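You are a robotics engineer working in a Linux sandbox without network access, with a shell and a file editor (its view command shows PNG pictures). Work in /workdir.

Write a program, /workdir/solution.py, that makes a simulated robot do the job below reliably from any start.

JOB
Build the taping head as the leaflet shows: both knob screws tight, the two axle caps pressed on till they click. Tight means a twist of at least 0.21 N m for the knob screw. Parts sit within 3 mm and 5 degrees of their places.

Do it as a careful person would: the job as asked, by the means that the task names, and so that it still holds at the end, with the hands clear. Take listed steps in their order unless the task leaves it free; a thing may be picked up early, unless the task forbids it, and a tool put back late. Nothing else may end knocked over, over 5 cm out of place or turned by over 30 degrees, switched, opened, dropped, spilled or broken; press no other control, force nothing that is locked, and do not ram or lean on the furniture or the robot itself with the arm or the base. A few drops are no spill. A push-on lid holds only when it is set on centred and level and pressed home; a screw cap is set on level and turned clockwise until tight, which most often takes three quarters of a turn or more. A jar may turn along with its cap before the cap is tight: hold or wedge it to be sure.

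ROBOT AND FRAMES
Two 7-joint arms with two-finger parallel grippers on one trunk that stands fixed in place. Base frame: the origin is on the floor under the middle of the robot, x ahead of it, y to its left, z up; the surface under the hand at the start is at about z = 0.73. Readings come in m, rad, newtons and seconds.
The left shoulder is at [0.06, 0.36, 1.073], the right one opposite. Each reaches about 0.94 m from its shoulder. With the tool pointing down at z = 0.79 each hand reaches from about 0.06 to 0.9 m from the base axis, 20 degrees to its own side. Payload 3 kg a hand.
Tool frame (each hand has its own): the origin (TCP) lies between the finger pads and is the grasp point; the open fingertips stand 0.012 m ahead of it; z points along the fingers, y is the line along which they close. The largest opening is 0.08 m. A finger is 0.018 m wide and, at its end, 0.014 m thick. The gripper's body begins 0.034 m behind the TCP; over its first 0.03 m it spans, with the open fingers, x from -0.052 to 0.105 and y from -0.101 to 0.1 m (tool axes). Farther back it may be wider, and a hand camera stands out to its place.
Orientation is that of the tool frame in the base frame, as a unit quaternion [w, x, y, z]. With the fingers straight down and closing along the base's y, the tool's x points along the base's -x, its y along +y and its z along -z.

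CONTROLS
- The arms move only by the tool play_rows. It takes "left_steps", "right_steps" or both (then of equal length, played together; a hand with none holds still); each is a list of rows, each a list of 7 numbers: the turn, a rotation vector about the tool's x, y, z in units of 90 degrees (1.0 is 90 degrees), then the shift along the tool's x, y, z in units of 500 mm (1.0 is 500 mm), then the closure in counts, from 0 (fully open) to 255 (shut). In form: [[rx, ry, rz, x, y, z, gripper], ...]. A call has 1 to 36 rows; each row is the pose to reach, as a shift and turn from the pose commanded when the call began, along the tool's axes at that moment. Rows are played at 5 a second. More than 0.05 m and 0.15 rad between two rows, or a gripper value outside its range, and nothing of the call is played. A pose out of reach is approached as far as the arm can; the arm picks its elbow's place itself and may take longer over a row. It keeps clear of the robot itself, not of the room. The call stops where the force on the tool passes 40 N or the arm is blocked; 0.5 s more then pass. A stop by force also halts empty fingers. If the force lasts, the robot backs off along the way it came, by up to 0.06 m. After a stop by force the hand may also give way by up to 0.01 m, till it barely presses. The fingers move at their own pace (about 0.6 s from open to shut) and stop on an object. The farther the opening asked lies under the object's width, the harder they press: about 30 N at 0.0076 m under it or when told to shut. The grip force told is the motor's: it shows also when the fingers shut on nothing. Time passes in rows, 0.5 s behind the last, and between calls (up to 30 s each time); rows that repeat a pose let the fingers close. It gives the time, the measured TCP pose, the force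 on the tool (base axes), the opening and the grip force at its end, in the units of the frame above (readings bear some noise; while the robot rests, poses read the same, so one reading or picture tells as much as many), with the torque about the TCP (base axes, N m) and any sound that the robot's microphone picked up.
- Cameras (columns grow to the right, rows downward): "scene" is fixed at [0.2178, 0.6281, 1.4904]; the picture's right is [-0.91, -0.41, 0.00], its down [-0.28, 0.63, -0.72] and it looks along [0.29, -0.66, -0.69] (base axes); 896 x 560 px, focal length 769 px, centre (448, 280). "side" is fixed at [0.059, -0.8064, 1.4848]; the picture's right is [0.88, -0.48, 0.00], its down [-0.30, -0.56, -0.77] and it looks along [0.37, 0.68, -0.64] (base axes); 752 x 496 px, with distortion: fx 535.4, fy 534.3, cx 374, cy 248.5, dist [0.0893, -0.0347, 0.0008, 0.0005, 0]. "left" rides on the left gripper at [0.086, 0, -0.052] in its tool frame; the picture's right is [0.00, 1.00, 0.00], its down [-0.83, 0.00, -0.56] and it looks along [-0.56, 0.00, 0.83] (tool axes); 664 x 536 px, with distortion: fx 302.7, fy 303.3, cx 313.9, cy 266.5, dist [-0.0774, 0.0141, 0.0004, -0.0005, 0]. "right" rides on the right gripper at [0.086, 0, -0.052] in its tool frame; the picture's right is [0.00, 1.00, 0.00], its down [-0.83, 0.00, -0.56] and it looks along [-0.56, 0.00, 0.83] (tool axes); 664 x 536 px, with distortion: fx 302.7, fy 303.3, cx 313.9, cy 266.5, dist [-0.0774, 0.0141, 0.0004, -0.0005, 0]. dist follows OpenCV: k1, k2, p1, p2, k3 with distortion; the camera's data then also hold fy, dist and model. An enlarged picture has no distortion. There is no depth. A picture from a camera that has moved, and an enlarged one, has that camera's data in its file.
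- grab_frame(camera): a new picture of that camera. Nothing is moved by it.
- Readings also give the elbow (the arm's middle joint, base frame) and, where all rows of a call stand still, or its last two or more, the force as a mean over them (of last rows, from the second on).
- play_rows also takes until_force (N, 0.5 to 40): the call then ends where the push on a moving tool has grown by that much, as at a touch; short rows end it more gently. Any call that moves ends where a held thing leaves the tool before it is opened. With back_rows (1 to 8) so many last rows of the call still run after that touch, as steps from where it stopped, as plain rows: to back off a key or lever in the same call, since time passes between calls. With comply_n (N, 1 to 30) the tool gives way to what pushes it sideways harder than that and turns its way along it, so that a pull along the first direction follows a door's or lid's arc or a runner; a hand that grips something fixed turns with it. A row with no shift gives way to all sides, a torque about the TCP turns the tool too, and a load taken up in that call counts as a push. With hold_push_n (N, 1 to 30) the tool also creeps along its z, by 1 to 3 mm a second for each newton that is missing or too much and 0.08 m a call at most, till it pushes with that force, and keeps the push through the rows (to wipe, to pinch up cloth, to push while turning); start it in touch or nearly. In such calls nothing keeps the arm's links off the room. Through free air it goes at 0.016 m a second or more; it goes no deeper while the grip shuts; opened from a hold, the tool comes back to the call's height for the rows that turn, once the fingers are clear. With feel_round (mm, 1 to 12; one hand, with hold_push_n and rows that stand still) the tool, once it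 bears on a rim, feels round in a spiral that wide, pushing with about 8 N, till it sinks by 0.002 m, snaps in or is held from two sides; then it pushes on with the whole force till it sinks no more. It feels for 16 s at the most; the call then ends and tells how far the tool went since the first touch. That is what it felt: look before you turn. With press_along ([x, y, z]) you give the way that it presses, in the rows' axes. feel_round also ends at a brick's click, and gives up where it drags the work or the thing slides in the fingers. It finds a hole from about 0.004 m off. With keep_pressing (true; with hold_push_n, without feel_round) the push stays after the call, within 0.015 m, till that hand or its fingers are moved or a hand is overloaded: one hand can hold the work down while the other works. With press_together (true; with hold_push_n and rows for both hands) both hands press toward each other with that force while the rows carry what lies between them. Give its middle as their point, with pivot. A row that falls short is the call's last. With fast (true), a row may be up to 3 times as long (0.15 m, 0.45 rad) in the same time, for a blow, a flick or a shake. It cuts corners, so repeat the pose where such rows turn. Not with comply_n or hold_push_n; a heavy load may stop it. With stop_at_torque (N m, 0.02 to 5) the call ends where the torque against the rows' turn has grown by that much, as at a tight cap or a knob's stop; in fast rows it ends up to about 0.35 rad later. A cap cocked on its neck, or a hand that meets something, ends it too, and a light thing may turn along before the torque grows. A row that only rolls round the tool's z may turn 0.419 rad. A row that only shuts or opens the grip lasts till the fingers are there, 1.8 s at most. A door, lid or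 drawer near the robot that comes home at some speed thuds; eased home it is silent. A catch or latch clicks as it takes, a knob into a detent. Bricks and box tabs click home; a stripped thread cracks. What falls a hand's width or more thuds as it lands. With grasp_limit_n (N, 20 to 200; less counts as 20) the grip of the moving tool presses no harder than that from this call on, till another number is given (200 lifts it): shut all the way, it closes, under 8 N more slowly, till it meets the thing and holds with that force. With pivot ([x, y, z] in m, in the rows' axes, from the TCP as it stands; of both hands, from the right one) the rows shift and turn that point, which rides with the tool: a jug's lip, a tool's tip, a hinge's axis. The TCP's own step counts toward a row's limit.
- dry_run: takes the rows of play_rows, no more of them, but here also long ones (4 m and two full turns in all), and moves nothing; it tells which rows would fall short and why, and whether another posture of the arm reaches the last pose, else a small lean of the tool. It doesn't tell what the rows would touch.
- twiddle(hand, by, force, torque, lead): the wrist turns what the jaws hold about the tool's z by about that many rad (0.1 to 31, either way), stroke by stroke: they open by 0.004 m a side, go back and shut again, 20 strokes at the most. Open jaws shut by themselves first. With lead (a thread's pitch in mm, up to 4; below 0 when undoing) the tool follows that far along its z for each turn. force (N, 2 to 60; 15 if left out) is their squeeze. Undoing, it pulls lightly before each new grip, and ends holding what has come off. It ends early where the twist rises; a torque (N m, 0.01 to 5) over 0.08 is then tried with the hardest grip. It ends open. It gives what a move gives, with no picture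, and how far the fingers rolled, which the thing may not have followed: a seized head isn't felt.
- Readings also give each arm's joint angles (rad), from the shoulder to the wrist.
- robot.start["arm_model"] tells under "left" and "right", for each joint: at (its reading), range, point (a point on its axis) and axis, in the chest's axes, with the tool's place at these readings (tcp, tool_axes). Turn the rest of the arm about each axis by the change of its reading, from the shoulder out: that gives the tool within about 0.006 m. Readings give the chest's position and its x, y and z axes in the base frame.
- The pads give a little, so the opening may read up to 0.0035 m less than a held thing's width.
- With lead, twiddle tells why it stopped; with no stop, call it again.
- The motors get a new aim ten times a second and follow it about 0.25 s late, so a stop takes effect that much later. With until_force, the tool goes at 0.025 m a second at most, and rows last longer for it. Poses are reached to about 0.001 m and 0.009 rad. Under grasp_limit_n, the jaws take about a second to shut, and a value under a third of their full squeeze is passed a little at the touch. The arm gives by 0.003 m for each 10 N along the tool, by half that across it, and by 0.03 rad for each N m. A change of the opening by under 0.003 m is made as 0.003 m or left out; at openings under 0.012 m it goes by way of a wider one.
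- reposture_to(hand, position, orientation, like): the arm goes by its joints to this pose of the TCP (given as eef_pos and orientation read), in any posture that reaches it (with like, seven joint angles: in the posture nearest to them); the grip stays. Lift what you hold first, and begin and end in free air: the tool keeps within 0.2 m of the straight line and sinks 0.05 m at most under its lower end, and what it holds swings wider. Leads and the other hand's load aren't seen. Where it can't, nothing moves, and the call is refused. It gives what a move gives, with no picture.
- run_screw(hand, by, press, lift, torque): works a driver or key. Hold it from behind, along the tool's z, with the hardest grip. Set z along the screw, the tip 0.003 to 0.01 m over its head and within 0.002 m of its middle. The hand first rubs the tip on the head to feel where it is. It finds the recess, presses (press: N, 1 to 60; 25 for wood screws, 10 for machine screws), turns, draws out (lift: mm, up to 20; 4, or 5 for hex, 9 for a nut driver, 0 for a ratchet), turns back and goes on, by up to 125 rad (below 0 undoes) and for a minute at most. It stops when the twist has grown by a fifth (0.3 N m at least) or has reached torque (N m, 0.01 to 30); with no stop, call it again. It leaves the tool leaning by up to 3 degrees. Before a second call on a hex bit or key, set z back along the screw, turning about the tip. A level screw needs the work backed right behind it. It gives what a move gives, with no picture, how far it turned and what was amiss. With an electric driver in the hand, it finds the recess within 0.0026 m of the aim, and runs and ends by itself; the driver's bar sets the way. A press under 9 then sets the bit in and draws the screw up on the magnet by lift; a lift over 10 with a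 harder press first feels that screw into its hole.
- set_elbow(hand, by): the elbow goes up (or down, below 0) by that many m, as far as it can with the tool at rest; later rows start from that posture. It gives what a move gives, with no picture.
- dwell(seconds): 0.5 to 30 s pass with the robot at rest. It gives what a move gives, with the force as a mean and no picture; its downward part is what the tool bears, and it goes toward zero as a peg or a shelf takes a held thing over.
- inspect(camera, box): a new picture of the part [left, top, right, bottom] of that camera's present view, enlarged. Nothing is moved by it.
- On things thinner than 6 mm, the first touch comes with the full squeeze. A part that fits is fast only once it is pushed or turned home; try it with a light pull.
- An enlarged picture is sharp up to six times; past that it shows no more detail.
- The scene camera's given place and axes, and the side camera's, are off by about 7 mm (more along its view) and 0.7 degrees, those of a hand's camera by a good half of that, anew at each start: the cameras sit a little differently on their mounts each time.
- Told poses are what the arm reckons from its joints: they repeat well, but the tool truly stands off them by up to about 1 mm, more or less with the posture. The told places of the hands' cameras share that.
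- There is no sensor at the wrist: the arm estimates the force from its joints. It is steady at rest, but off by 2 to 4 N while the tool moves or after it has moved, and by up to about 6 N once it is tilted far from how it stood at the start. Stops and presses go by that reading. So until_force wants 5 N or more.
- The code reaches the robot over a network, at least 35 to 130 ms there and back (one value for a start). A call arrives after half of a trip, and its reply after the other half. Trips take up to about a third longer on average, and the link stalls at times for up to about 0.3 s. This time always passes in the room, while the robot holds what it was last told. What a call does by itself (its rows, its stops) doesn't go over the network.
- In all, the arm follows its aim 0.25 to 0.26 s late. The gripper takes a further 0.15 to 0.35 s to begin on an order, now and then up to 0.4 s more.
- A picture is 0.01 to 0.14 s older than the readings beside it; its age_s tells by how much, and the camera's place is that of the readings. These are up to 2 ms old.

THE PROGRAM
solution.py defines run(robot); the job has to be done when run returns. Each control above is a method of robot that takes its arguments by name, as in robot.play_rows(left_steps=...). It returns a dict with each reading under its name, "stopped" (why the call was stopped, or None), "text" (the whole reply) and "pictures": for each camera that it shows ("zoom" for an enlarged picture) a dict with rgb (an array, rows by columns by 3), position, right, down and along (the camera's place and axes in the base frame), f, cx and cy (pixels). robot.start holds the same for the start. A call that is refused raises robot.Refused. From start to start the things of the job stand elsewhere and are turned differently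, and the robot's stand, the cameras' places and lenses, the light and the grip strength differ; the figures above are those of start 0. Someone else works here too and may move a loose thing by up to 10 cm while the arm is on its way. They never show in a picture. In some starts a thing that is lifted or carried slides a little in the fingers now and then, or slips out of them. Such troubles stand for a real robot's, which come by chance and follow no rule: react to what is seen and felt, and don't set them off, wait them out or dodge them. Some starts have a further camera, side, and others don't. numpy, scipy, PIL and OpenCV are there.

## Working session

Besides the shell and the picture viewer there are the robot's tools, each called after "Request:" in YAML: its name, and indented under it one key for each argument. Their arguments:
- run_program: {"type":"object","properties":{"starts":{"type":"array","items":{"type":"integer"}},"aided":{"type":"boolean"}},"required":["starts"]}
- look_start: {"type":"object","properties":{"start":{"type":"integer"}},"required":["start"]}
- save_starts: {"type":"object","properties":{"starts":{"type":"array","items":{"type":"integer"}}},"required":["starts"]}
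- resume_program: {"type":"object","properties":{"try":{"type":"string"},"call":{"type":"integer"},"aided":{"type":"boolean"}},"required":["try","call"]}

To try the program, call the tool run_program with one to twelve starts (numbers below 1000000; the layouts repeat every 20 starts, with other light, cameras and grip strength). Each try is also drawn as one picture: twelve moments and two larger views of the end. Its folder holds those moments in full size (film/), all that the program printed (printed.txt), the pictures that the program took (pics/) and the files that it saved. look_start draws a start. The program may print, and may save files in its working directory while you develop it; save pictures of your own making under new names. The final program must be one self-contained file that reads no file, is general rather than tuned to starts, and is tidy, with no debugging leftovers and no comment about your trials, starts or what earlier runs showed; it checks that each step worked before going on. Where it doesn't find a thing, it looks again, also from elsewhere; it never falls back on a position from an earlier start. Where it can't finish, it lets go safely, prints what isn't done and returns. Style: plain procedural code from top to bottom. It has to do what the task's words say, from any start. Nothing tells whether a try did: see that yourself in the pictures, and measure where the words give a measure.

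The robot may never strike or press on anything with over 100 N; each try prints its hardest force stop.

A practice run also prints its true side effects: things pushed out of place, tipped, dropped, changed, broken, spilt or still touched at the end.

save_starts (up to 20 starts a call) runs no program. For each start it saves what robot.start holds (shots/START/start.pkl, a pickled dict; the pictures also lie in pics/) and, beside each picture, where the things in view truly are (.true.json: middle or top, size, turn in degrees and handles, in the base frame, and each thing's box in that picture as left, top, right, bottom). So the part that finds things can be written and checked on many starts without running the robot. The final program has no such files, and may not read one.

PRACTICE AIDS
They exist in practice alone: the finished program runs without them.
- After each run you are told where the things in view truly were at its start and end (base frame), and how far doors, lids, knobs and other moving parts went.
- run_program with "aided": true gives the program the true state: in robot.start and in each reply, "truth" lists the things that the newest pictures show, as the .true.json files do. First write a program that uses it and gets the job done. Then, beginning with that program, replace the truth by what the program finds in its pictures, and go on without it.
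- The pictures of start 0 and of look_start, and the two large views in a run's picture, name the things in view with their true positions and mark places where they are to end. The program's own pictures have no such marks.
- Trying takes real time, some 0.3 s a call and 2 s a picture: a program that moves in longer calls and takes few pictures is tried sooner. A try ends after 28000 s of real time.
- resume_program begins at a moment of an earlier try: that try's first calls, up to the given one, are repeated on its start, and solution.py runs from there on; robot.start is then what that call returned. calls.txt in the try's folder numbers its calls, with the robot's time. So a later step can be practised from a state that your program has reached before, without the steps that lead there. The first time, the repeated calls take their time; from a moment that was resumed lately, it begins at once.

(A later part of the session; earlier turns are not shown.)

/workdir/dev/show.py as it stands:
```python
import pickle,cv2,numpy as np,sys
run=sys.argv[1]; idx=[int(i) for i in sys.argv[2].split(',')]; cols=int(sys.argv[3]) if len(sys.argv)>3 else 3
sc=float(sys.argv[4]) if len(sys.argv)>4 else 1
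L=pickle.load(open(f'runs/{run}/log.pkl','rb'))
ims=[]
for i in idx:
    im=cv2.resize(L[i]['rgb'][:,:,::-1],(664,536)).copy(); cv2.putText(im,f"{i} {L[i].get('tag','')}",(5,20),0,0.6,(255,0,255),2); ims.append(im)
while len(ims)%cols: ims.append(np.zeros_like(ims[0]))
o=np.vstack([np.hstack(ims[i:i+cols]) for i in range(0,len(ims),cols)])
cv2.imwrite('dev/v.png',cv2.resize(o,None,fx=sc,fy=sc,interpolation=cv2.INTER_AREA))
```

View /workdir/dev/v.png

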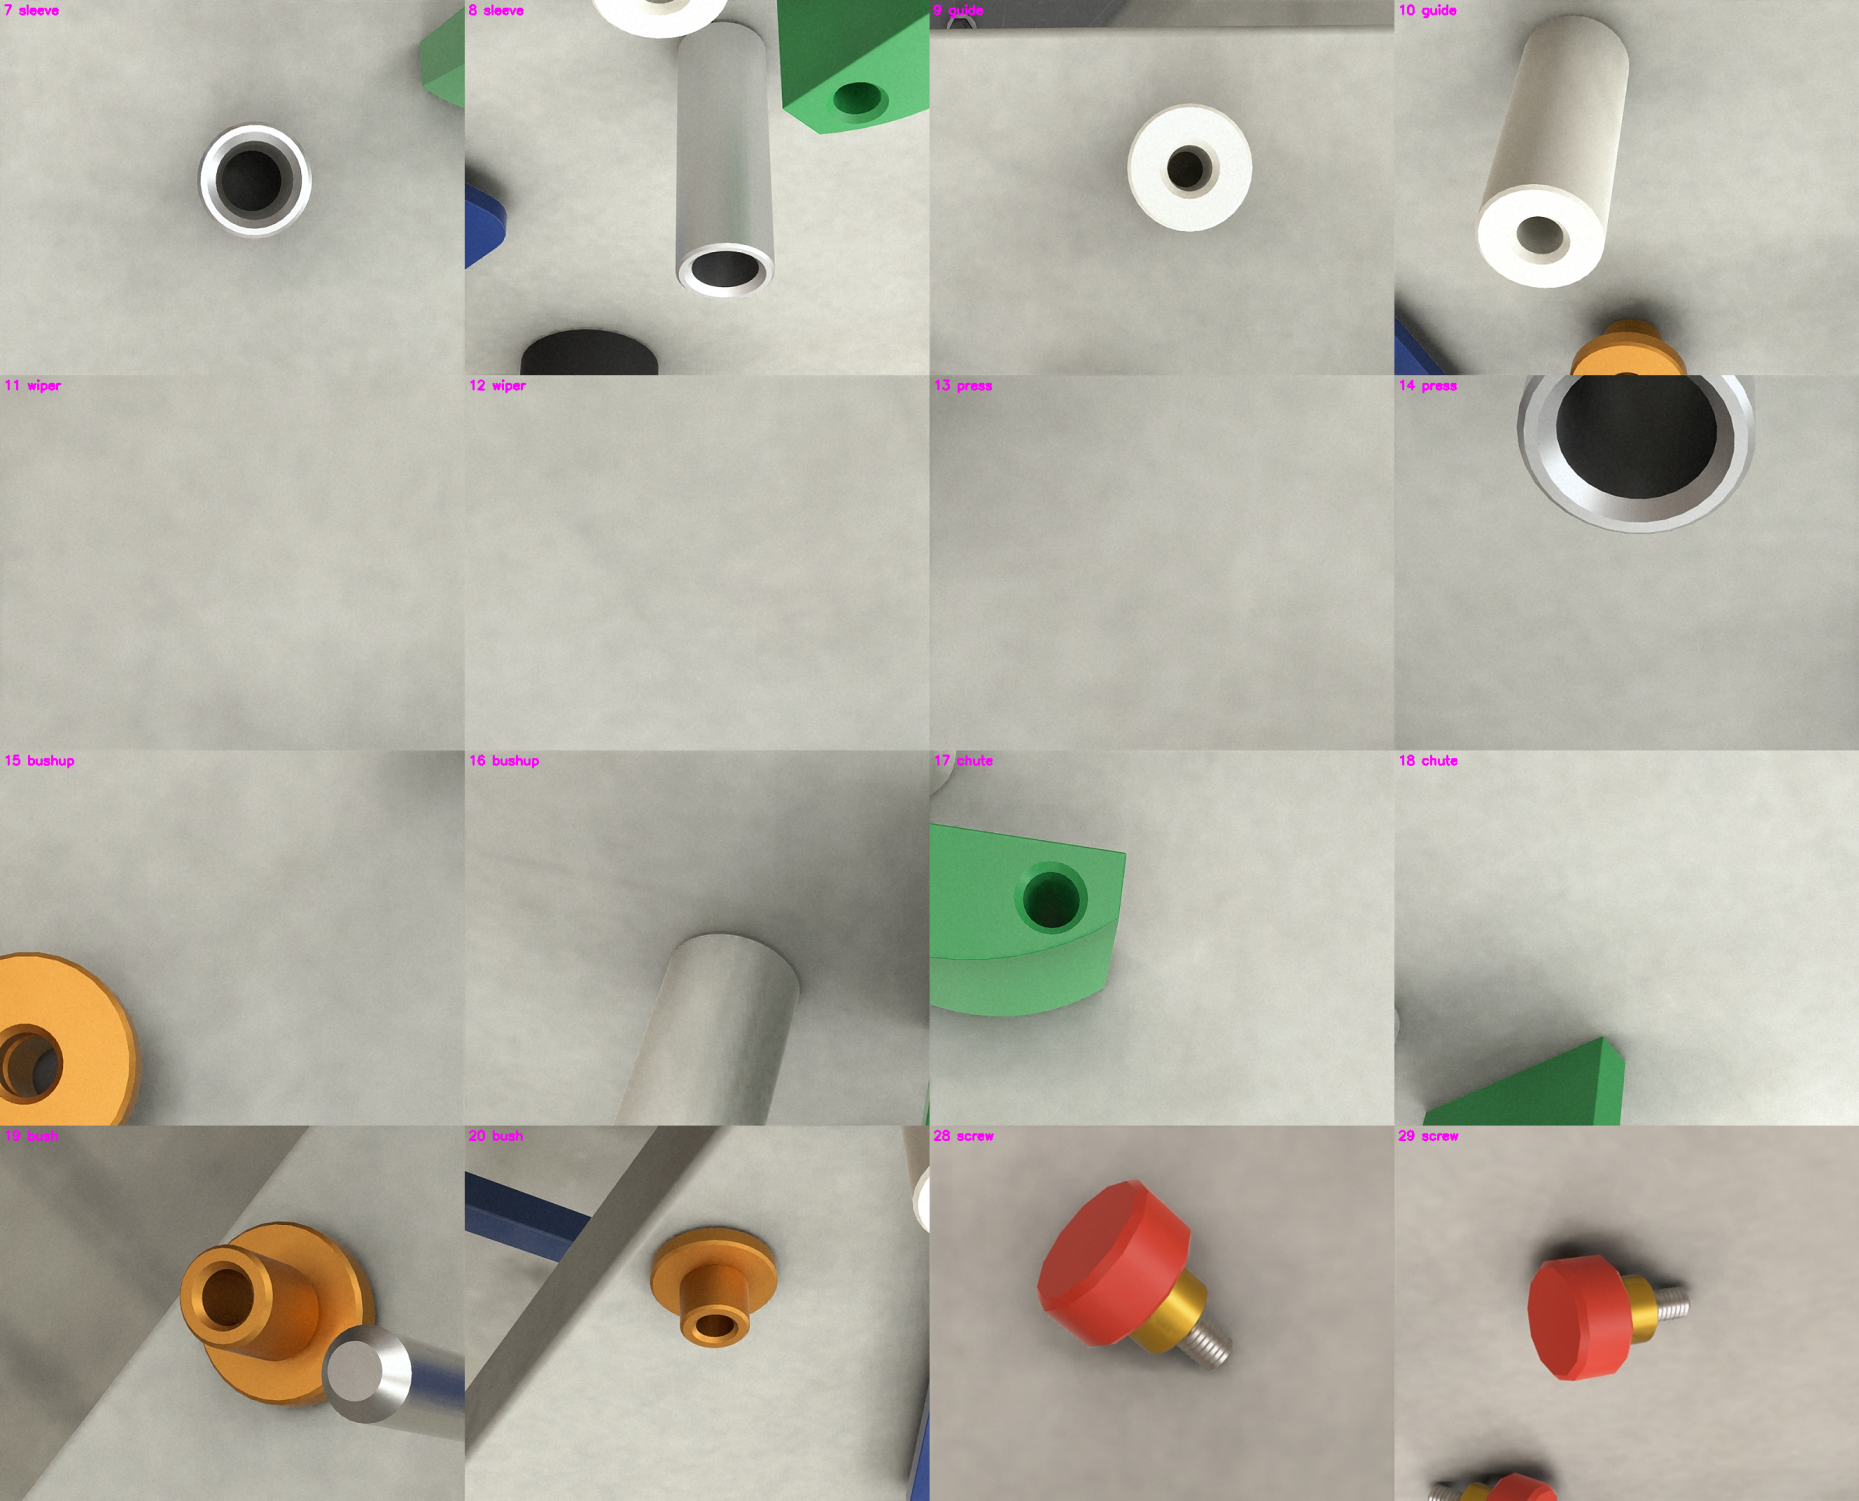

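```bash
cd /workdir; cat > dev/vis0.py <<'E'
import numpy as np, cv2, pickle
from scipy.spatial import ConvexHull
from scipy.spatial.transform import Rotation as Rot
from scipy.optimize import least_squares
np.set_printoptions(precision=4,suppress=True,linewidth=200)
def pose(p,R=np.eye(3)):
    T=np.eye(4);T[:3,:3]=R;T[:3,3]=p;return T
def twist(x): return pose(x[:3],Rot.from_rotvec(x[3:6]).as_matrix())
def rz(a): return Rot.from_euler('z',a).as_matrix()
def ap(T,P): return np.asarray(P)@T[:3,:3].T+T[:3,3]
def mkview(p):
    R=np.array([p['right'],p['down'],p['along']]).T; u,_,vt=np.linalg.svd(R)
    K=np.array([[p['f'],0,p['cx']-.5],[0,p.get('fy',p['f']),p['cy']-.5],[0,0,1]])
    img=p['rgb']
    if p.get('dist') is not None: img=cv2.undistort(img,K,np.array(p['dist']))
    return dict(img=img,K=K,T=pose(p['position'],u@vt),hand=p.get('hand'))
def proj(v,C,P):
    x=(np.asarray(P)-C[:3,3])@C[:3,:3]@v['K'].T
    return x[...,:2]/x[...,2:]
def back(v,C,uv,z):
    d=np.c_[np.atleast_2d(uv),np.ones(len(np.atleast_2d(uv)))]@np.linalg.inv(v['K']).T@C[:3,:3].T
    return C[:3,3]+d*((z-C[2,3])/d[:,2:])
def ortho(v,C,T,half,res):
    n=int(2*half/res); A=np.array([[res,0,-half],[0,-res,half],[0,0,0],[0,0,1]])
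    H=v['K']@(np.linalg.inv(C)@T)[:3]@A
    return cv2.warpPerspective(v['img'],H,(n,n),flags=cv2.WARP_INVERSE_MAP|cv2.INTER_CUBIC)
E
cat > dev/g1.py <<'E'
import sys; sys.path.insert(0,'dev')
from vis0 import *
L=pickle.load(open('runs/006_start0/log.pkl','rb'))
V=[mkview(p) for p in L]
F=pose([0.445,-0.008,0.825],rz(np.radians(-85)))
# bright pin tips in top view
v=V[4]; o=ortho(v,v['T'],F,0.13,0.0002)
cv2.imwrite('dev/v.png',cv2.resize(o[250:1050,:,::-1],None,fx=.8,fy=.8))
g=cv2.GaussianBlur(o.astype(np.float32).mean(2),(0,0),8)-cv2.GaussianBlur(o.astype(np.float32).mean(2),(0,0),20)
m=(g==cv2.dilate(g,np.ones((60,60))))&(g>15)
for y,x in zip(*np.nonzero(m)): print(round(x*.2-130,1),round(130-y*.2,1),g[y,x])
E
python3 dev/g1.py
```

```text
-125.0 115.6 62.45115
-97.8 113.6 40.931946
-88.0 112.8 41.215485
-73.8 111.6 46.310555
-38.0 108.6 22.700512
-24.2 107.6 40.47805
7.0 105.0 37.313705
58.6 100.8 40.04036
69.0 100.0 39.73372
-125.2 98.8 33.898254
86.2 98.6 38.34482
112.2 96.4 38.928436
122.6 95.6 40.46962
-124.8 67.8 37.4317
81.8 44.6 39.184906
92.6 43.4 23.346252
-17.8 40.8 59.860832
125.4 40.8 15.896286
-124.6 37.6 33.78769
-94.4 37.6 25.884155
82.6 33.0 17.214691
-91.8 29.6 21.557144
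-124.4 23.6 40.458496
-92.0 10.2 15.412552
39.0 7.6 84.601456
-124.2 4.6 39.02318
-124.0 -6.4 43.72866
-61.6 -10.2 81.8443
-123.8 -19.2 44.23156
83.8 -30.4 18.32489
-91.4 -36.2 27.254608
120.4 -37.8 43.053345
87.6 -39.4 47.65088
-35.0 -42.4 31.498734
-50.0 -42.6 36.460037
-94.6 -45.2 28.093002
-123.8 -45.4 42.53125
118.6 -48.0 42.458237
11.8 -49.0 64.009384
-24.8 -49.6 65.011215
-83.8 -50.8 19.168533
-100.0 -55.0 16.708755
115.6 -64.8 44.4469
-123.2 -82.2 62.827194
-104.0 -84.0 40.57106
-96.0 -84.6 40.14601
-81.8 -85.8 40.615265
-75.0 -86.4 40.555115
111.4 -87.6 48.90457
-56.8 -87.8 42.883865
-44.2 -89.0 42.108078
-28.0 -90.2 43.666153
-13.2 -91.6 42.26187
14.0 -93.8 67.040375
31.6 -95.4 44.584763
42.6 -96.2 43.07988
70.4 -98.6 43.025955
83.0 -99.6 48.070198
109.2 -101.6 70.43154
```

View /workdir/dev/v.png

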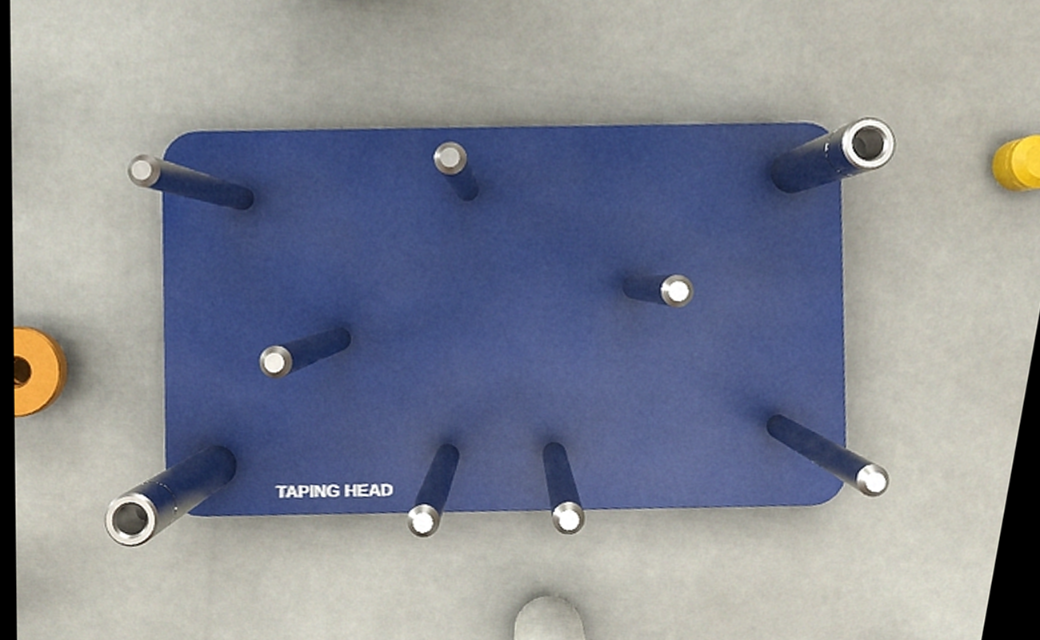

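```bash
cd /workdir; cat >> dev/vis0.py <<'E'
def unit(a): return a/np.linalg.norm(a,axis=-1,keepdims=True)
def circle(r,z,x=0,y=0,n=32):
    a=np.arange(n)*2*np.pi/n
    return np.c_[x+r*np.cos(a),y+r*np.sin(a),np.full(n,z)]
def sample(a,b,A,B,step,sharp):
    a,b,A,B=[q.reshape(-1,3) for q in (a,b,A,B)]
    cnt=np.maximum(1,np.round(np.linalg.norm(b-a,axis=1)/step+1e-3)).astype(int)
    i=np.repeat(np.arange(len(a)),cnt); f=np.concatenate([(np.arange(c)+.5)/c for c in cnt])[:,None]
    return np.c_[a[i]+f*(b-a)[i],unit(b-a)[i],A[i],B[i],np.broadcast_to(sharp,len(a))[i]]
def solid(rings,step=3,crease=60):
    rings=np.array(rings,float); nxt=np.roll(rings,-1,1)
    side=unit(np.cross(nxt[:-1]-rings[:-1],rings[1:]-rings[:-1]))
    up=np.broadcast_to([0,0,1.],side[:1].shape); faces=np.concatenate([-up,side,up])
    c=np.cos(np.radians(crease)); prev=np.roll(side,1,1)
    E=np.vstack([sample(rings,nxt,faces[:-1],faces[1:],step,(faces[:-1]*faces[1:]).sum(2).ravel()<c),
                 sample(rings[:-1],rings[1:],prev,side,step,(prev*side).sum(2).ravel()<c)])
    N=np.vstack([side.reshape(-1,3),[[0,0,-1],[0,0,1]]]); d=np.r_[(side*rings[:-1]).sum(2).ravel(),-rings[0,0,2],rings[-1,0,2]]
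    return E,[np.c_[N,d]]
def lathe(prof,x=0,y=0,n=32,**kw): return solid([circle(r,z,x,y,n) for r,z in prof],**kw)
def rim(r,z,x=0,y=0,n=24):
    a=circle(r,z,x,y,n); up=np.broadcast_to([0,0,1.],a.shape)
    E=sample(a,np.roll(a,-1,0),up,up,9,2); E[:,:2]=[x,y]+unit(E[:,:2]-[x,y])*r
    return E,[]
def rounded(w,h,r,z,n=6):
    return np.vstack([np.c_[sx*(w/2-r)+r*np.cos(a),sy*(h/2-r)+r*np.sin(a),np.full(n,z)] for k,(sx,sy) in enumerate([(1,1),(-1,1),(-1,-1),(1,-1)]) for a in [np.linspace(k,k+1,n)*np.pi/2]])
def model(*parts):
    E=np.vstack([p[0] for p in parts]); E[:,:3]/=1000
    return dict(E=E,S=[s*[1,1,1,.001] for p in parts for s in p[1]])
def hidden(P,c,S,slack=0.0003):
    out=np.zeros(len(P),bool)
    for s in S:
        a=P@s[:,:3].T-s[:,3]+slack; b=s[:,:3]@c-s[:,3]+slack
        t=a/np.where(a==b,1e-12,a-b)
        enter=np.where((a>0)&(b<=0),t,0).max(1); leave=np.where((a<=0)&(b>0),t,1).min(1)
        out|=(enter<leave)&~((a>0)&(b>0)).any(1)
    return out
def visible(m,T,v,C):
    E=m['E']; c=ap(np.linalg.inv(T),C[:3,3]); w=c-E[:,:3]
    fa=(E[:,6:9]*w).sum(1)>0; fb=(E[:,9:12]*w).sum(1)>0
    i=np.nonzero((fa!=fb)|(fa&fb&(E[:,12]>0)))[0]
    P=ap(T,E[i,:3]); uv=proj(v,C,P); h,wd=v['img'].shape[:2]
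    i=i[(uv>8).all(1)&(uv<[wd-8,h-8]).all(1)&((P-C[:3,3])@C[:3,2]>0.02)]
    keep=~hidden(E[i,:3],c,m['S'])|((E[i,12]==2)&~hidden(E[i,:3]+unit(w[i])*0.004,c,m['S']))
    return i[keep]
def search(v,uv,nr,reach):
    if 'f' not in v: v['f']=cv2.GaussianBlur(v['img'].astype(np.float32),(0,0),0.8)
    s=np.arange(-np.ceil(reach)-2,np.ceil(reach)+2.1,0.5); tg=nr[:,::-1]*[1,-1]
    pr=sum(cv2.remap(v['f'],(uv[:,None]+s[None,:,None]*nr[:,None]+k*tg[:,None]).astype(np.float32),None,cv2.INTER_LINEAR,borderMode=cv2.BORDER_REPLICATE) for k in(-1.5,0,1.5))/3
    g=np.linalg.norm(pr[:,2:]-pr[:,:-2],axis=2); s=s[1:-1]
    pk=(g[:,1:-1]>=g[:,2:])&(g[:,1:-1]>g[:,:-2])
    sc=pk*np.sqrt(g[:,1:-1])*np.exp(-.5*(s[1:-1]/reach)**2)
    j=sc.argmax(1)+1; r=np.arange(len(j)); a,b,c=g[r,j-1],g[r,j],g[r,j+1]
    d=s[j]+.5*np.clip(.5*(a-c)/np.minimum(a-2*b+c,-1e-6),-1,1)
    return d,b*(sc.max(1)>0)
def match(m,T,v,C,reach_mm):
    i=visible(m,T,v,C); E=m['E'][i]; P=ap(T,E[:,:3]); uv=proj(v,C,P)
    if len(i)<3: return i[:0],uv[:0],uv[:0],np.zeros(0),1
    t=unit(proj(v,C,P+1e-4*E[:,3:6]@T[:3,:3].T)-uv); nr=t[:,::-1]*[1,-1]
    ppm=v['K'][0,0]/np.median((P-C[:3,3])@C[:3,2])/1000
    d,g=search(v,uv,nr,max(1.5,reach_mm*ppm))
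    return i,uv+d[:,None]*nr,nr,g,ppm
def draw(img,m,T,v,C,k=1,col=(255,0,255)):
    for u in proj(v,C,ap(T,m['E'][visible(m,T,v,C),:3])): cv2.circle(img,tuple(np.round(((u+.5)*k-.5)*16).astype(int)),14,col,-1,cv2.LINE_AA,4)
def bundle(build,g0,items,cals,free_cal=True,reaches=(3,2,1,.5,.3,.3),gs=3.0,viewnoise=True,prior=None):
    """items: list of (T, dofmask, [views]); geometry g shared"""
    g=np.array(g0,float); Ts=[it[0].copy() for it in items]; hands=sorted(cals)
    views=[(k,v) for k,it in enumerate(items) for v in it[2]]; dv=np.zeros((len(views),6))
    for reach in reaches:
        m=build(g)
        M=[match(m,Ts[k],v,v['T']@cals[v['hand']]@twist(dv[j]),reach) for j,(k,v) in enumerate(views)]
        ng=len(g); cache={}
        def unpack(x):
            gg=g+x[:ng]; o=ng
            TT=[T@twist(x[o+6*k:o+6*k+6]*1e-3*items[k][1]) for k,T in enumerate(Ts)]; o+=6*len(Ts)
            cc={h:cals[h]@twist(x[o+6*k:o+6*k+6]*1e-3*free_cal) for k,h in enumerate(hands)}; o+=6*len(hands)
            return gg,TT,cc,dv+x[o:].reshape(-1,6)*1e-3*viewnoise
        def res(x):
            gg,TT,cc,dd=unpack(x); key=gg.tobytes()
            if key not in cache: cache[key]=build(gg)['E']
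            E=cache[key]; out=[]
            if len(E)!=len(m['E']): E=m['E']
            for j,((k,v),(i,q,nr,gr,ppm)) in enumerate(zip(views,M)):
                out.append(((proj(v,v['T']@cc[v['hand']]@twist(dd[j]),ap(TT[k],E[i,:3]))-q)*nr).sum(1)*np.clip(gr/12,0,1))
            return np.concatenate(out),np.r_[(gg-g0)/gs,x[ng:len(x)-dd.size]*0.01,(dd*1e3/[.3,.3,.3,.4,.4,.4]).ravel()*3]
        n=ng+6*len(Ts)+6*len(hands)+dv.size; x=np.zeros(n)
        r0,p0=res(x); J=np.array([(np.concatenate(res(np.eye(n)[a]*1e-3))-np.r_[r0,p0])/1e-3 for a in range(n)]).T
        sig=np.concatenate([np.full(len(q[0]),max(.4,reach*q[4]*.3)) for q in M])
        for _ in range(6):
            r=r0+J[:len(r0)]@x; w=np.r_[1/np.sqrt(1+(r/sig)**2)/sig*.5,np.ones(len(p0))]
            x=np.linalg.lstsq(J*w[:,None],-np.r_[r0,p0]*w,rcond=None)[0]
        g,Ts,cc,dv=unpack(x); cals.update(cc)
    print('median px',np.median(np.abs(r)),'n',len(r))
    return g,Ts,dv,[(k,v,v['T']@cals[v['hand']]@twist(dv[j])) for j,(k,v) in enumerate(views)]
def sheet(m,Ts,VV,cols=3,k=1,name='dev/v.png',crop=None):
    ims=[]
    for j,v,C in VV:
        im=cv2.resize(v['img'],None,fx=k,fy=k,interpolation=cv2.INTER_CUBIC); draw(im,m[j] if isinstance(m,list) else m,Ts[j],v,C,k); ims.append(cv2.resize(im,(int(664*k),int(536*k))))
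    while len(ims)%cols: ims.append(np.zeros_like(ims[0]))
    cv2.imwrite(name,np.vstack([np.hstack(ims[i:i+cols]) for i in range(0,len(ims),cols)])[:,:,::-1])
E
cat > dev/g2.py <<'E'
import sys; sys.path.insert(0,'dev')
from vis0 import *
L=pickle.load(open('runs/006_start0/log.pkl','rb'))
V=[mkview(p) for p in L]
g0=[-90,42, -14,44, -58,-6, 42,10, -22,-46, 14,-46, 90,-38, -98,-48, 98,48, 8,12,95,4,2.5,93.5,7,74,4.0]
def build(g):
    th,rc,zt,rp,rt,zc,rP,zP,rh=g[18:]
    parts=[solid([rounded(230,130,rc,0),rounded(230,130,rc,th)],step=4)]
    for k in range(7): parts.append(lathe([(rp,th),(rp,zc),(rt,zt)],*g[2*k:2*k+2],n=24,crease=40,step=5))
    for k in (7,8): parts+= [lathe([(rP,th),(rP,zP)],*g[2*k:2*k+2],step=5),rim(rh,zP-1,*g[2*k:2*k+2])]
    return model(*parts)
cals={'left':np.eye(4),'right':np.eye(4)}
items=[(pose([0.445,-0.008,0.73],rz(np.radians(-85))),np.array([1,1,1,0,0,1]),V[:7]),(pose([0.42,-0.093,0.73],rz(np.radians(-59))),np.array([1,1,1,0,0,1]),V[21:28])]
g,Ts,dv,VV=bundle(build,g0,items,cals,reaches=(5,4,3,2,2,1,1,.5,.3,.3))
print(g[:18].reshape(-1,2).round(2),g[18:].round(2));print([(T[:3,3],np.degrees(np.arctan2(T[1,0],T[0,0]))) for T in Ts]);print((dv*1000).round(2))
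for h in cals: print(h,cals[h][:3,3]*1000,Rot.from_matrix(cals[h][:3,:3]).as_rotvec()*1000)
pickle.dump(cals,open('dev/cal6.pkl','wb'))
sheet(build(g),Ts,[VV[5],VV[6]],2,1.4)
E
time python3 dev/g2.py
```

```text
median px 0.15451556457715152 n 10571
[[-88.06  42.05]
 [-12.06  44.08]
 [-56.06  -5.99]
 [ 43.93  10.06]
 [-20.04 -45.98]
 [ 15.97 -45.97]
 [ 92.01 -37.92]
 [-98.09 -47.98]
 [ 98.02  48.14]] [ 1.1  11.88 86.96  3.94  0.01 82.16  6.98 68.16  4.34]
[(array([ 0.4436, -0.0082,  0.7418]), np.float64(-84.76852208582412)), (array([ 0.4207, -0.0934,  0.7427]), np.float64(-58.77802553934018))]
[[-0.06  0.01 -0.17 -0.05 -0.03 -0.03]
 [ 0.1  -0.01  0.04 -0.02  0.06  0.04]
 [ 0.15 -0.06  0.08  0.02  0.09  0.01]
 [-0.11 -0.01 -0.05 -0.01 -0.09 -0.05]
 [ 0.23  0.04  0.1  -0.06  0.12  0.03]
 [-0.18  0.09 -0.03  0.03 -0.11  0.03]
 [-0.12 -0.07  0.03  0.08 -0.04 -0.03]
 [-0.12 -0.01  0.    0.01 -0.05 -0.01]
 [ 0.04 -0.08  0.01 -0.01 -0.    0.01]
 [-0.14  0.2  -0.01 -0.12 -0.08 -0.01]
 [ 0.02 -0.02  0.17  0.03  0.02  0.  ]
 [ 0.34 -0.08  0.02  0.08  0.17  0.02]
 [-0.39 -0.01 -0.13  0.   -0.18 -0.06]
 [ 0.25 -0.   -0.05 -0.    0.13  0.03]]
left [-3.1788  0.0605  2.1253] [-8.5582 -9.9284 10.0477]
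right [1.5071 2.9027 5.1314] [1.6586 0.6821 3.2422]
real	0m7.226s
user	0m10.087s
sys	0m0.214s
```

View /workdir/dev/v.png

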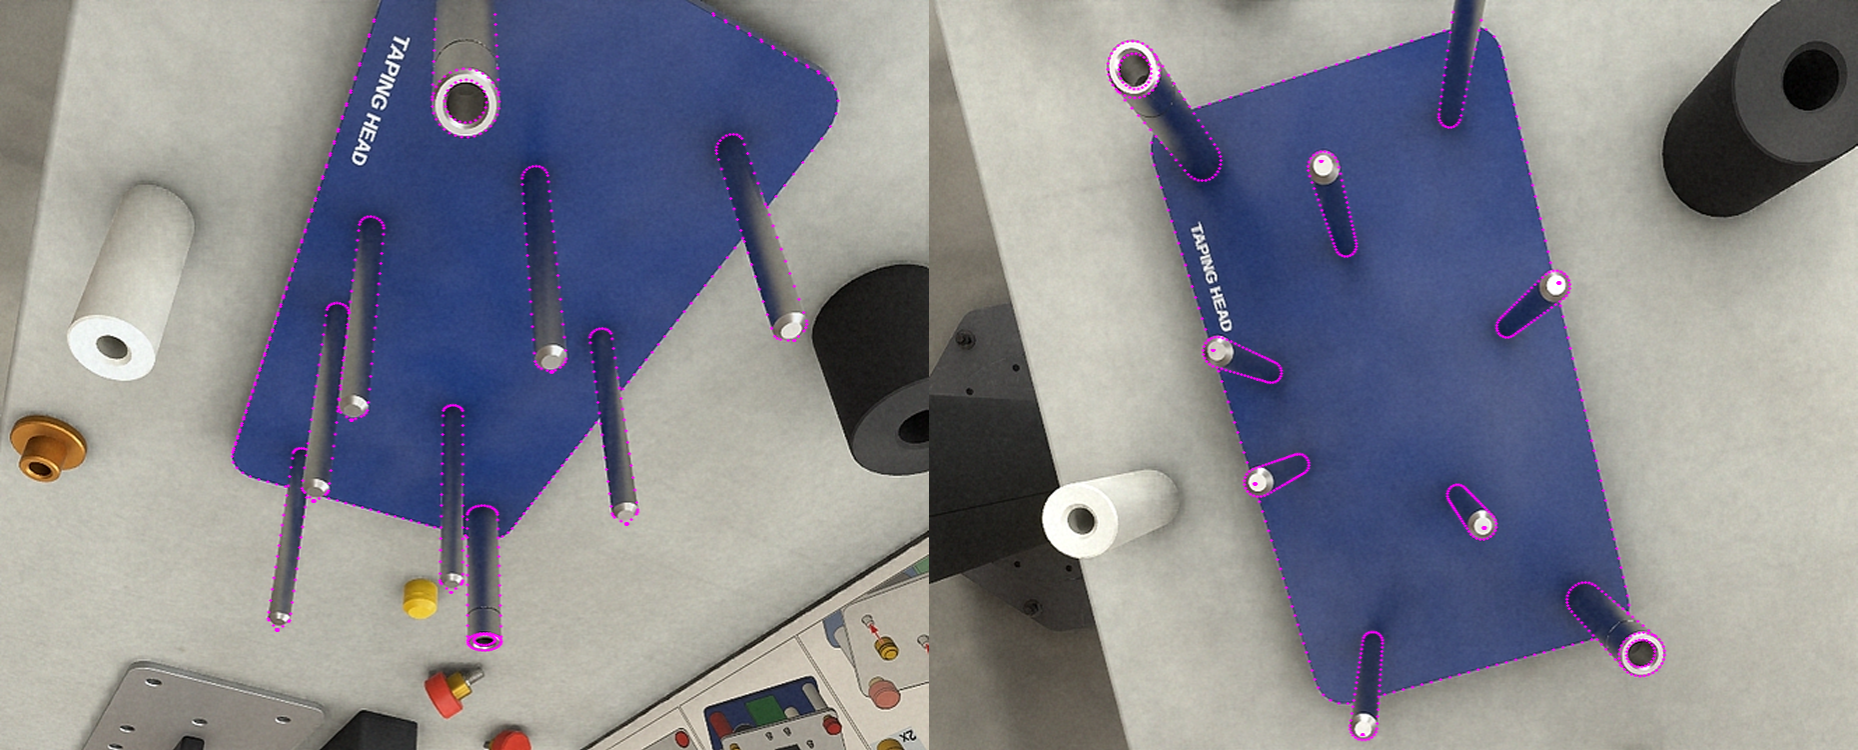

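```bash
cd /workdir; cat > dev/g2.py <<'E'
import sys; sys.path.insert(0,'dev')
from vis0 import *
L=pickle.load(open('runs/006_start0/log.pkl','rb'))
V=[mkview(p) for p in L]
XY=[(-88,42),(-12,44),(-56,-6),(44,10),(-20,-46),(16,-46),(92,-38),(-98,-48),(98,48)]
g0=[6,12,12,4,2.4,93.3,7,79.5,4.3,78.5]
def build(g):
    z0,th,rc,rp,rt,zc,rP,zP,rh,zh=g
    parts=[solid([rounded(230,130,rc,z0),rounded(230,130,rc,th)],step=4)]
    for k in range(7): parts.append(lathe([(rp,th),(rp,zc),(rt,95)],*XY[k],n=24,crease=40,step=5))
    for k in (7,8): parts+= [lathe([(rP,th),(rP,zP)],*XY[k],step=5),rim(rh,zh,*XY[k])]
    return model(*parts)
cals=pickle.load(open('dev/cal6.pkl','rb'))
items=[(pose([0.4436,-0.0082,0.7305],rz(np.radians(-84.77))),np.array([1,1,1,0,0,1]),V[:7]),(pose([0.4207,-0.0934,0.731],rz(np.radians(-58.78))),np.array([1,1,1,0,0,1]),V[21:28])]
g,Ts,dv,VV=bundle(build,g0,items,cals,reaches=(1,1,.5,.5,.3,.3,.3))
print(g.round(2));print([(T[:3,3],np.degrees(np.arctan2(T[1,0],T[0,0]))) for T in Ts])
for h in cals: print(h,cals[h][:3,3]*1000,Rot.from_matrix(cals[h][:3,:3]).as_rotvec()*1000)
pickle.dump(cals,open('dev/cal6b.pkl','wb'))
E
python3 dev/g2.py; python3 dev/show.py 006_start0 30,31,32,33,34,35,36,37,38,39,40,41 4 0.7
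```

```text
median px 0.16115408103756623 n 11564
[11.75 12.49 11.96  3.97  2.39 93.3   6.94 79.37  4.15 79.37]
[(array([ 0.4437, -0.0081,  0.7304]), np.float64(-84.75745070664313)), (array([ 0.4207, -0.0933,  0.7313]), np.float64(-58.767932405838586))]
left [-3.2372  0.1781  2.2262] [-8.1204 -9.6394 10.1284]
right [1.5073 2.886  5.1373] [1.5424 0.7172 3.2349]
```

View /workdir/dev/v.png

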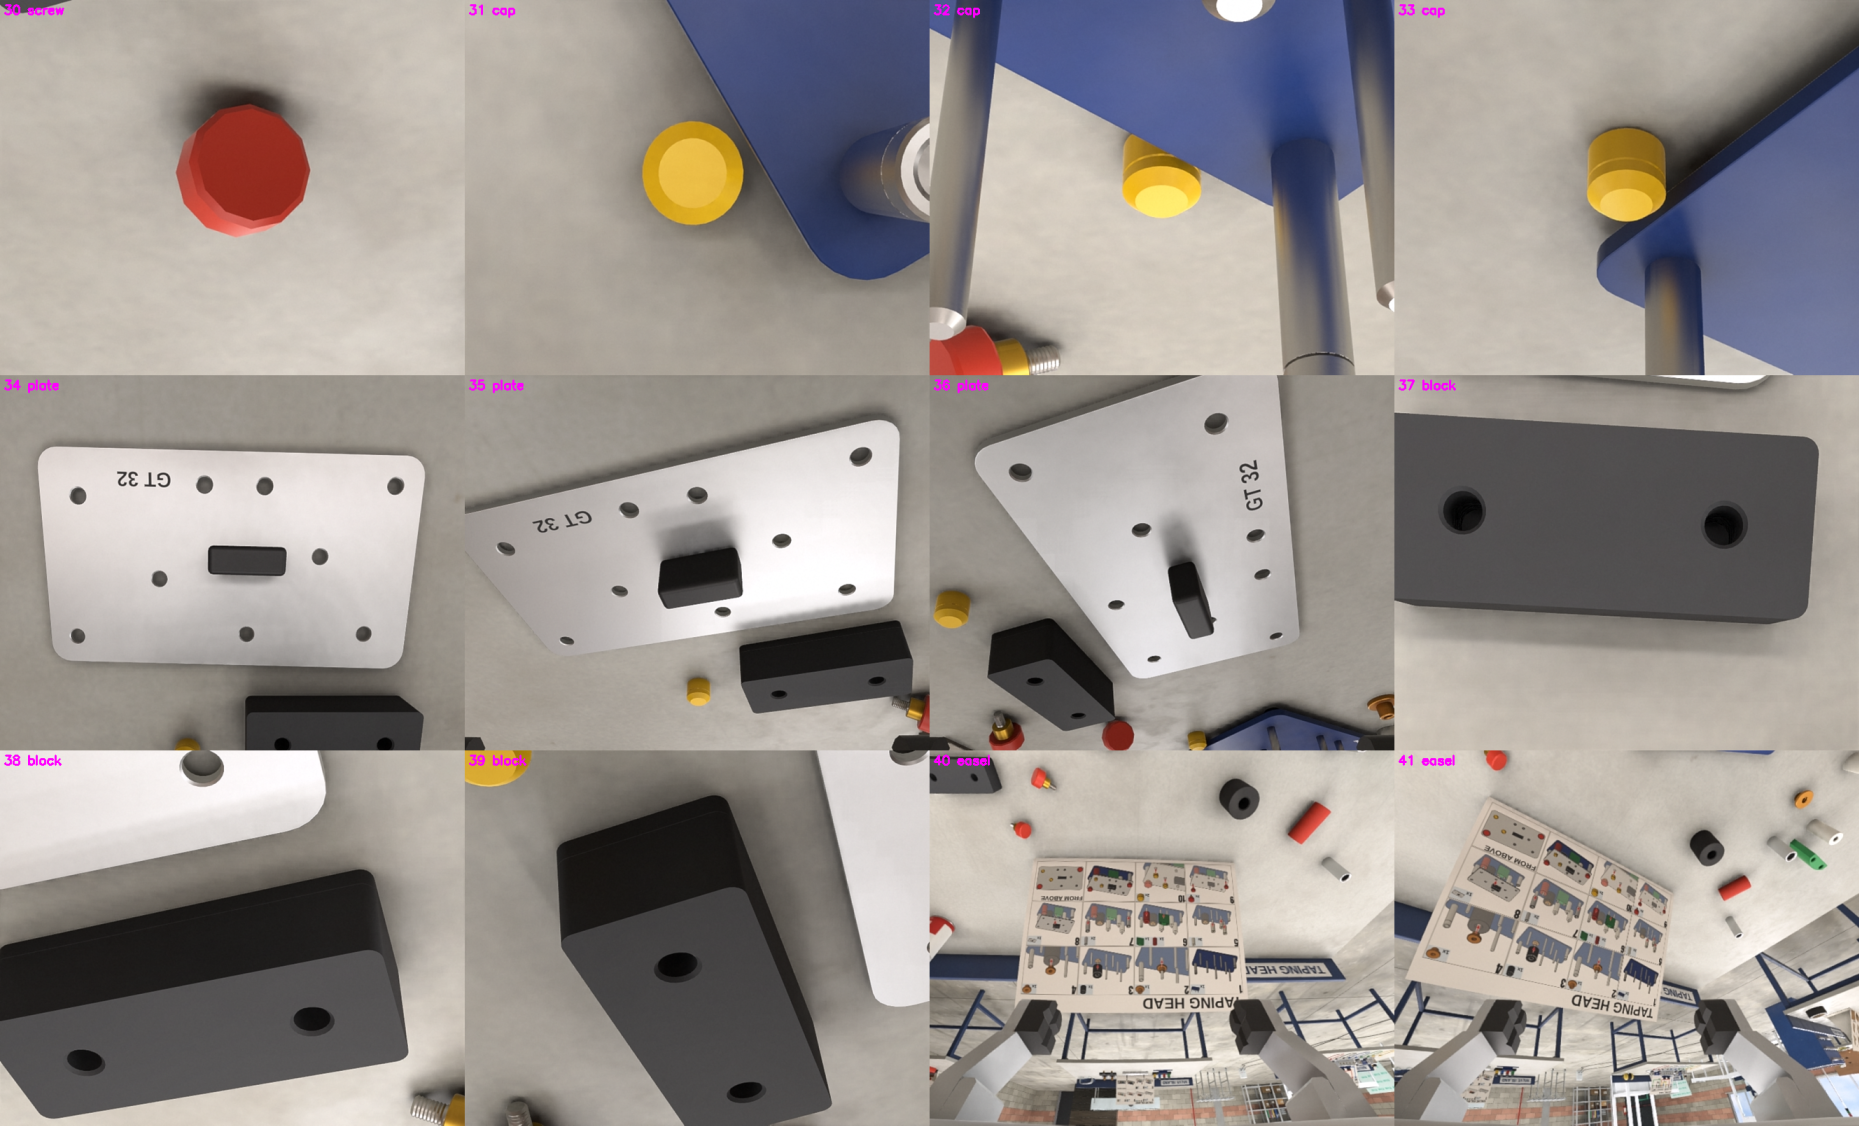

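```bash
cd /workdir; cat > dev/g3.py <<'E'
import sys; sys.path.insert(0,'dev')
from vis0 import *
L=pickle.load(open('runs/006_start0/log.pkl','rb'))
V=[mkview(p) for p in L]
cals=pickle.load(open('dev/cal6b.pkl','rb'))
XY=[(-88,42),(-12,44),(-56,-6),(44,10),(-20,-46),(16,-46),(92,-38),(-98,-48),(98,48)]
def yawof(T): return np.degrees(np.arctan2(T[1,0],T[0,0]))
ms=[];TT=[];VVs=[]
def run(name,build,g0,T,mask,views,show,**kw):
    g,Ts,dv,VV=bundle(build,g0,[(T,np.array(mask),views)],dict(cals),free_cal=False,**kw)
    print(name,g.round(2),Ts[0][:3,3],yawof(Ts[0]),np.degrees(np.arccos(Ts[0][2,2])))
    for s in show: VVs.append((len(ms),)+VV[s][1:])
    ms.append(build(g));TT.append(Ts[0])
def plate(g):
    th,rc,r1,r2,hw,hd,hh,hx,hy,W,H=g
    parts=[solid([rounded(W,H,rc,0),rounded(W,H,rc,th)],step=4.1),solid([rounded(hw,hd,2,th,3)+[hx,hy,0],rounded(hw,hd,2,hh,3)+[hx,hy,0]])]
    for k in range(9): parts.append(rim(r1 if k<7 else r2,th,*XY[k]))
    return model(*parts)
run('plate',plate,[4,12,5,5,44,14,31,0,0,230,130],pose([0.455,-0.454,0.731],rz(np.radians(-92))),[1,1,0,0,0,1],V[34:37],[0,1],reaches=(3,2,1,1,.5,.3))
v=V[34];C=v['T']@cals['right']
print(back(v,C,[[246/.7*0+ (282/.7),(744-375)/.7],[385/.7,(744-375)/.7]],0.76))
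def block(g):
    W,H,h,rc,dx,r=g
    return model(solid([rounded(W,H,rc,0),rounded(W,H,rc,h)],step=3.1),rim(r,h-1,dx,0),rim(r,h-1,-dx,0))
v=V[37];C=v['T']@cals['right']; hs=back(v,C,[[(1463-1394)/.7,(511-375)/.7],[(1724-1394)/.7,(526-375)/.7]],0.76);print(hs)
d=hs[1]-hs[0]
run('block',block,[96,40,30,4,28,4],pose([*hs.mean(0)[:2],0.731],rz(np.arctan2(d[1],d[0]))),[1,1,0,0,0,1],V[37:40]+V[35:37],[0,2],reaches=(6,4,3,2,1,1,.5,.3),gs=10)
def cap(g):
    r,z1,r2,h=g
    return model(lathe([(r,0),(r,z1),(r2,h)],crease=30))
run('cap',cap,[9,13,6,16],pose([0.512,-0.185,0.731]),[1,1,0,0,0,0],[V[31],V[33]],[1],reaches=(2,1,1,.5,.3))
def screw(g):
    rk,c,zk,rc,zc,rs,ch=g
    return model(lathe([(rk-c,zk),(rk,zk+ch),(rk,35-ch),(rk-c,35)],n=12,crease=35),lathe([(rc,zc),(rc,zk)]),lathe([(rs,0),(rs,zc)],n=16))
v=V[28];C=v['T']@cals['right']; tip=back(v,C,[[(1217-930)/.7,(1358-1126)/.7]],0.734)[0]; top=back(v,C,[[(1085-930)/.7,(1243-1126)/.7]],0.748)[0]
z=unit(top-tip);x=unit(np.cross(z,[0,0,1]));print(tip,top,np.linalg.norm(top-tip))
run('screw',screw,[14,1.5,20,7.5,11,3.5,1.5],pose(tip,np.array([x,np.cross(z,x),z]).T@rz(np.pi/12)),[1,1,1,1,1,1],V[28:31],[0],reaches=(2,2,1,1,.5,.3,.3))
sheet(ms,TT,VVs,3,1)
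E
python3 dev/g3.py
```

```text
median px 0.19092866798158908 n 1407
plate [  4.18  11.55   4.95   4.85  43.88  14.97  30.53  -3.62  -2.38 229.93 129.81] [ 0.4558 -0.4545  0.731 ] -91.50605503925384 1.7075472925031877e-06
[[ 0.5656 -0.4224  0.76  ]
 [ 0.5656 -0.3582  0.76  ]]
[[ 0.5663 -0.4219  0.76  ]
 [ 0.5664 -0.3578  0.76  ]]
median px 0.13207791325252305 n 1040
block [108.18  44.1   29.59   4.08  32.05   4.73] [ 0.5659 -0.3899  0.731 ] 90.04894974265646 1.2074182697257333e-06
median px 0.1350739420502022 n 147
cap [ 9.07 12.39  6.05 15.41] [ 0.5125 -0.1855  0.731 ] 0.0 0.0
[ 0.5865 -0.2467  0.734 ] [ 0.5662 -0.2703  0.748 ] 0.034119885106589906
median px 0.2179282880595934 n 274
screw [14.02  1.53 21.56  7.93 12.19  3.31  1.45] [ 0.586  -0.2457  0.7338] 143.839563595583 64.98473758121685
```

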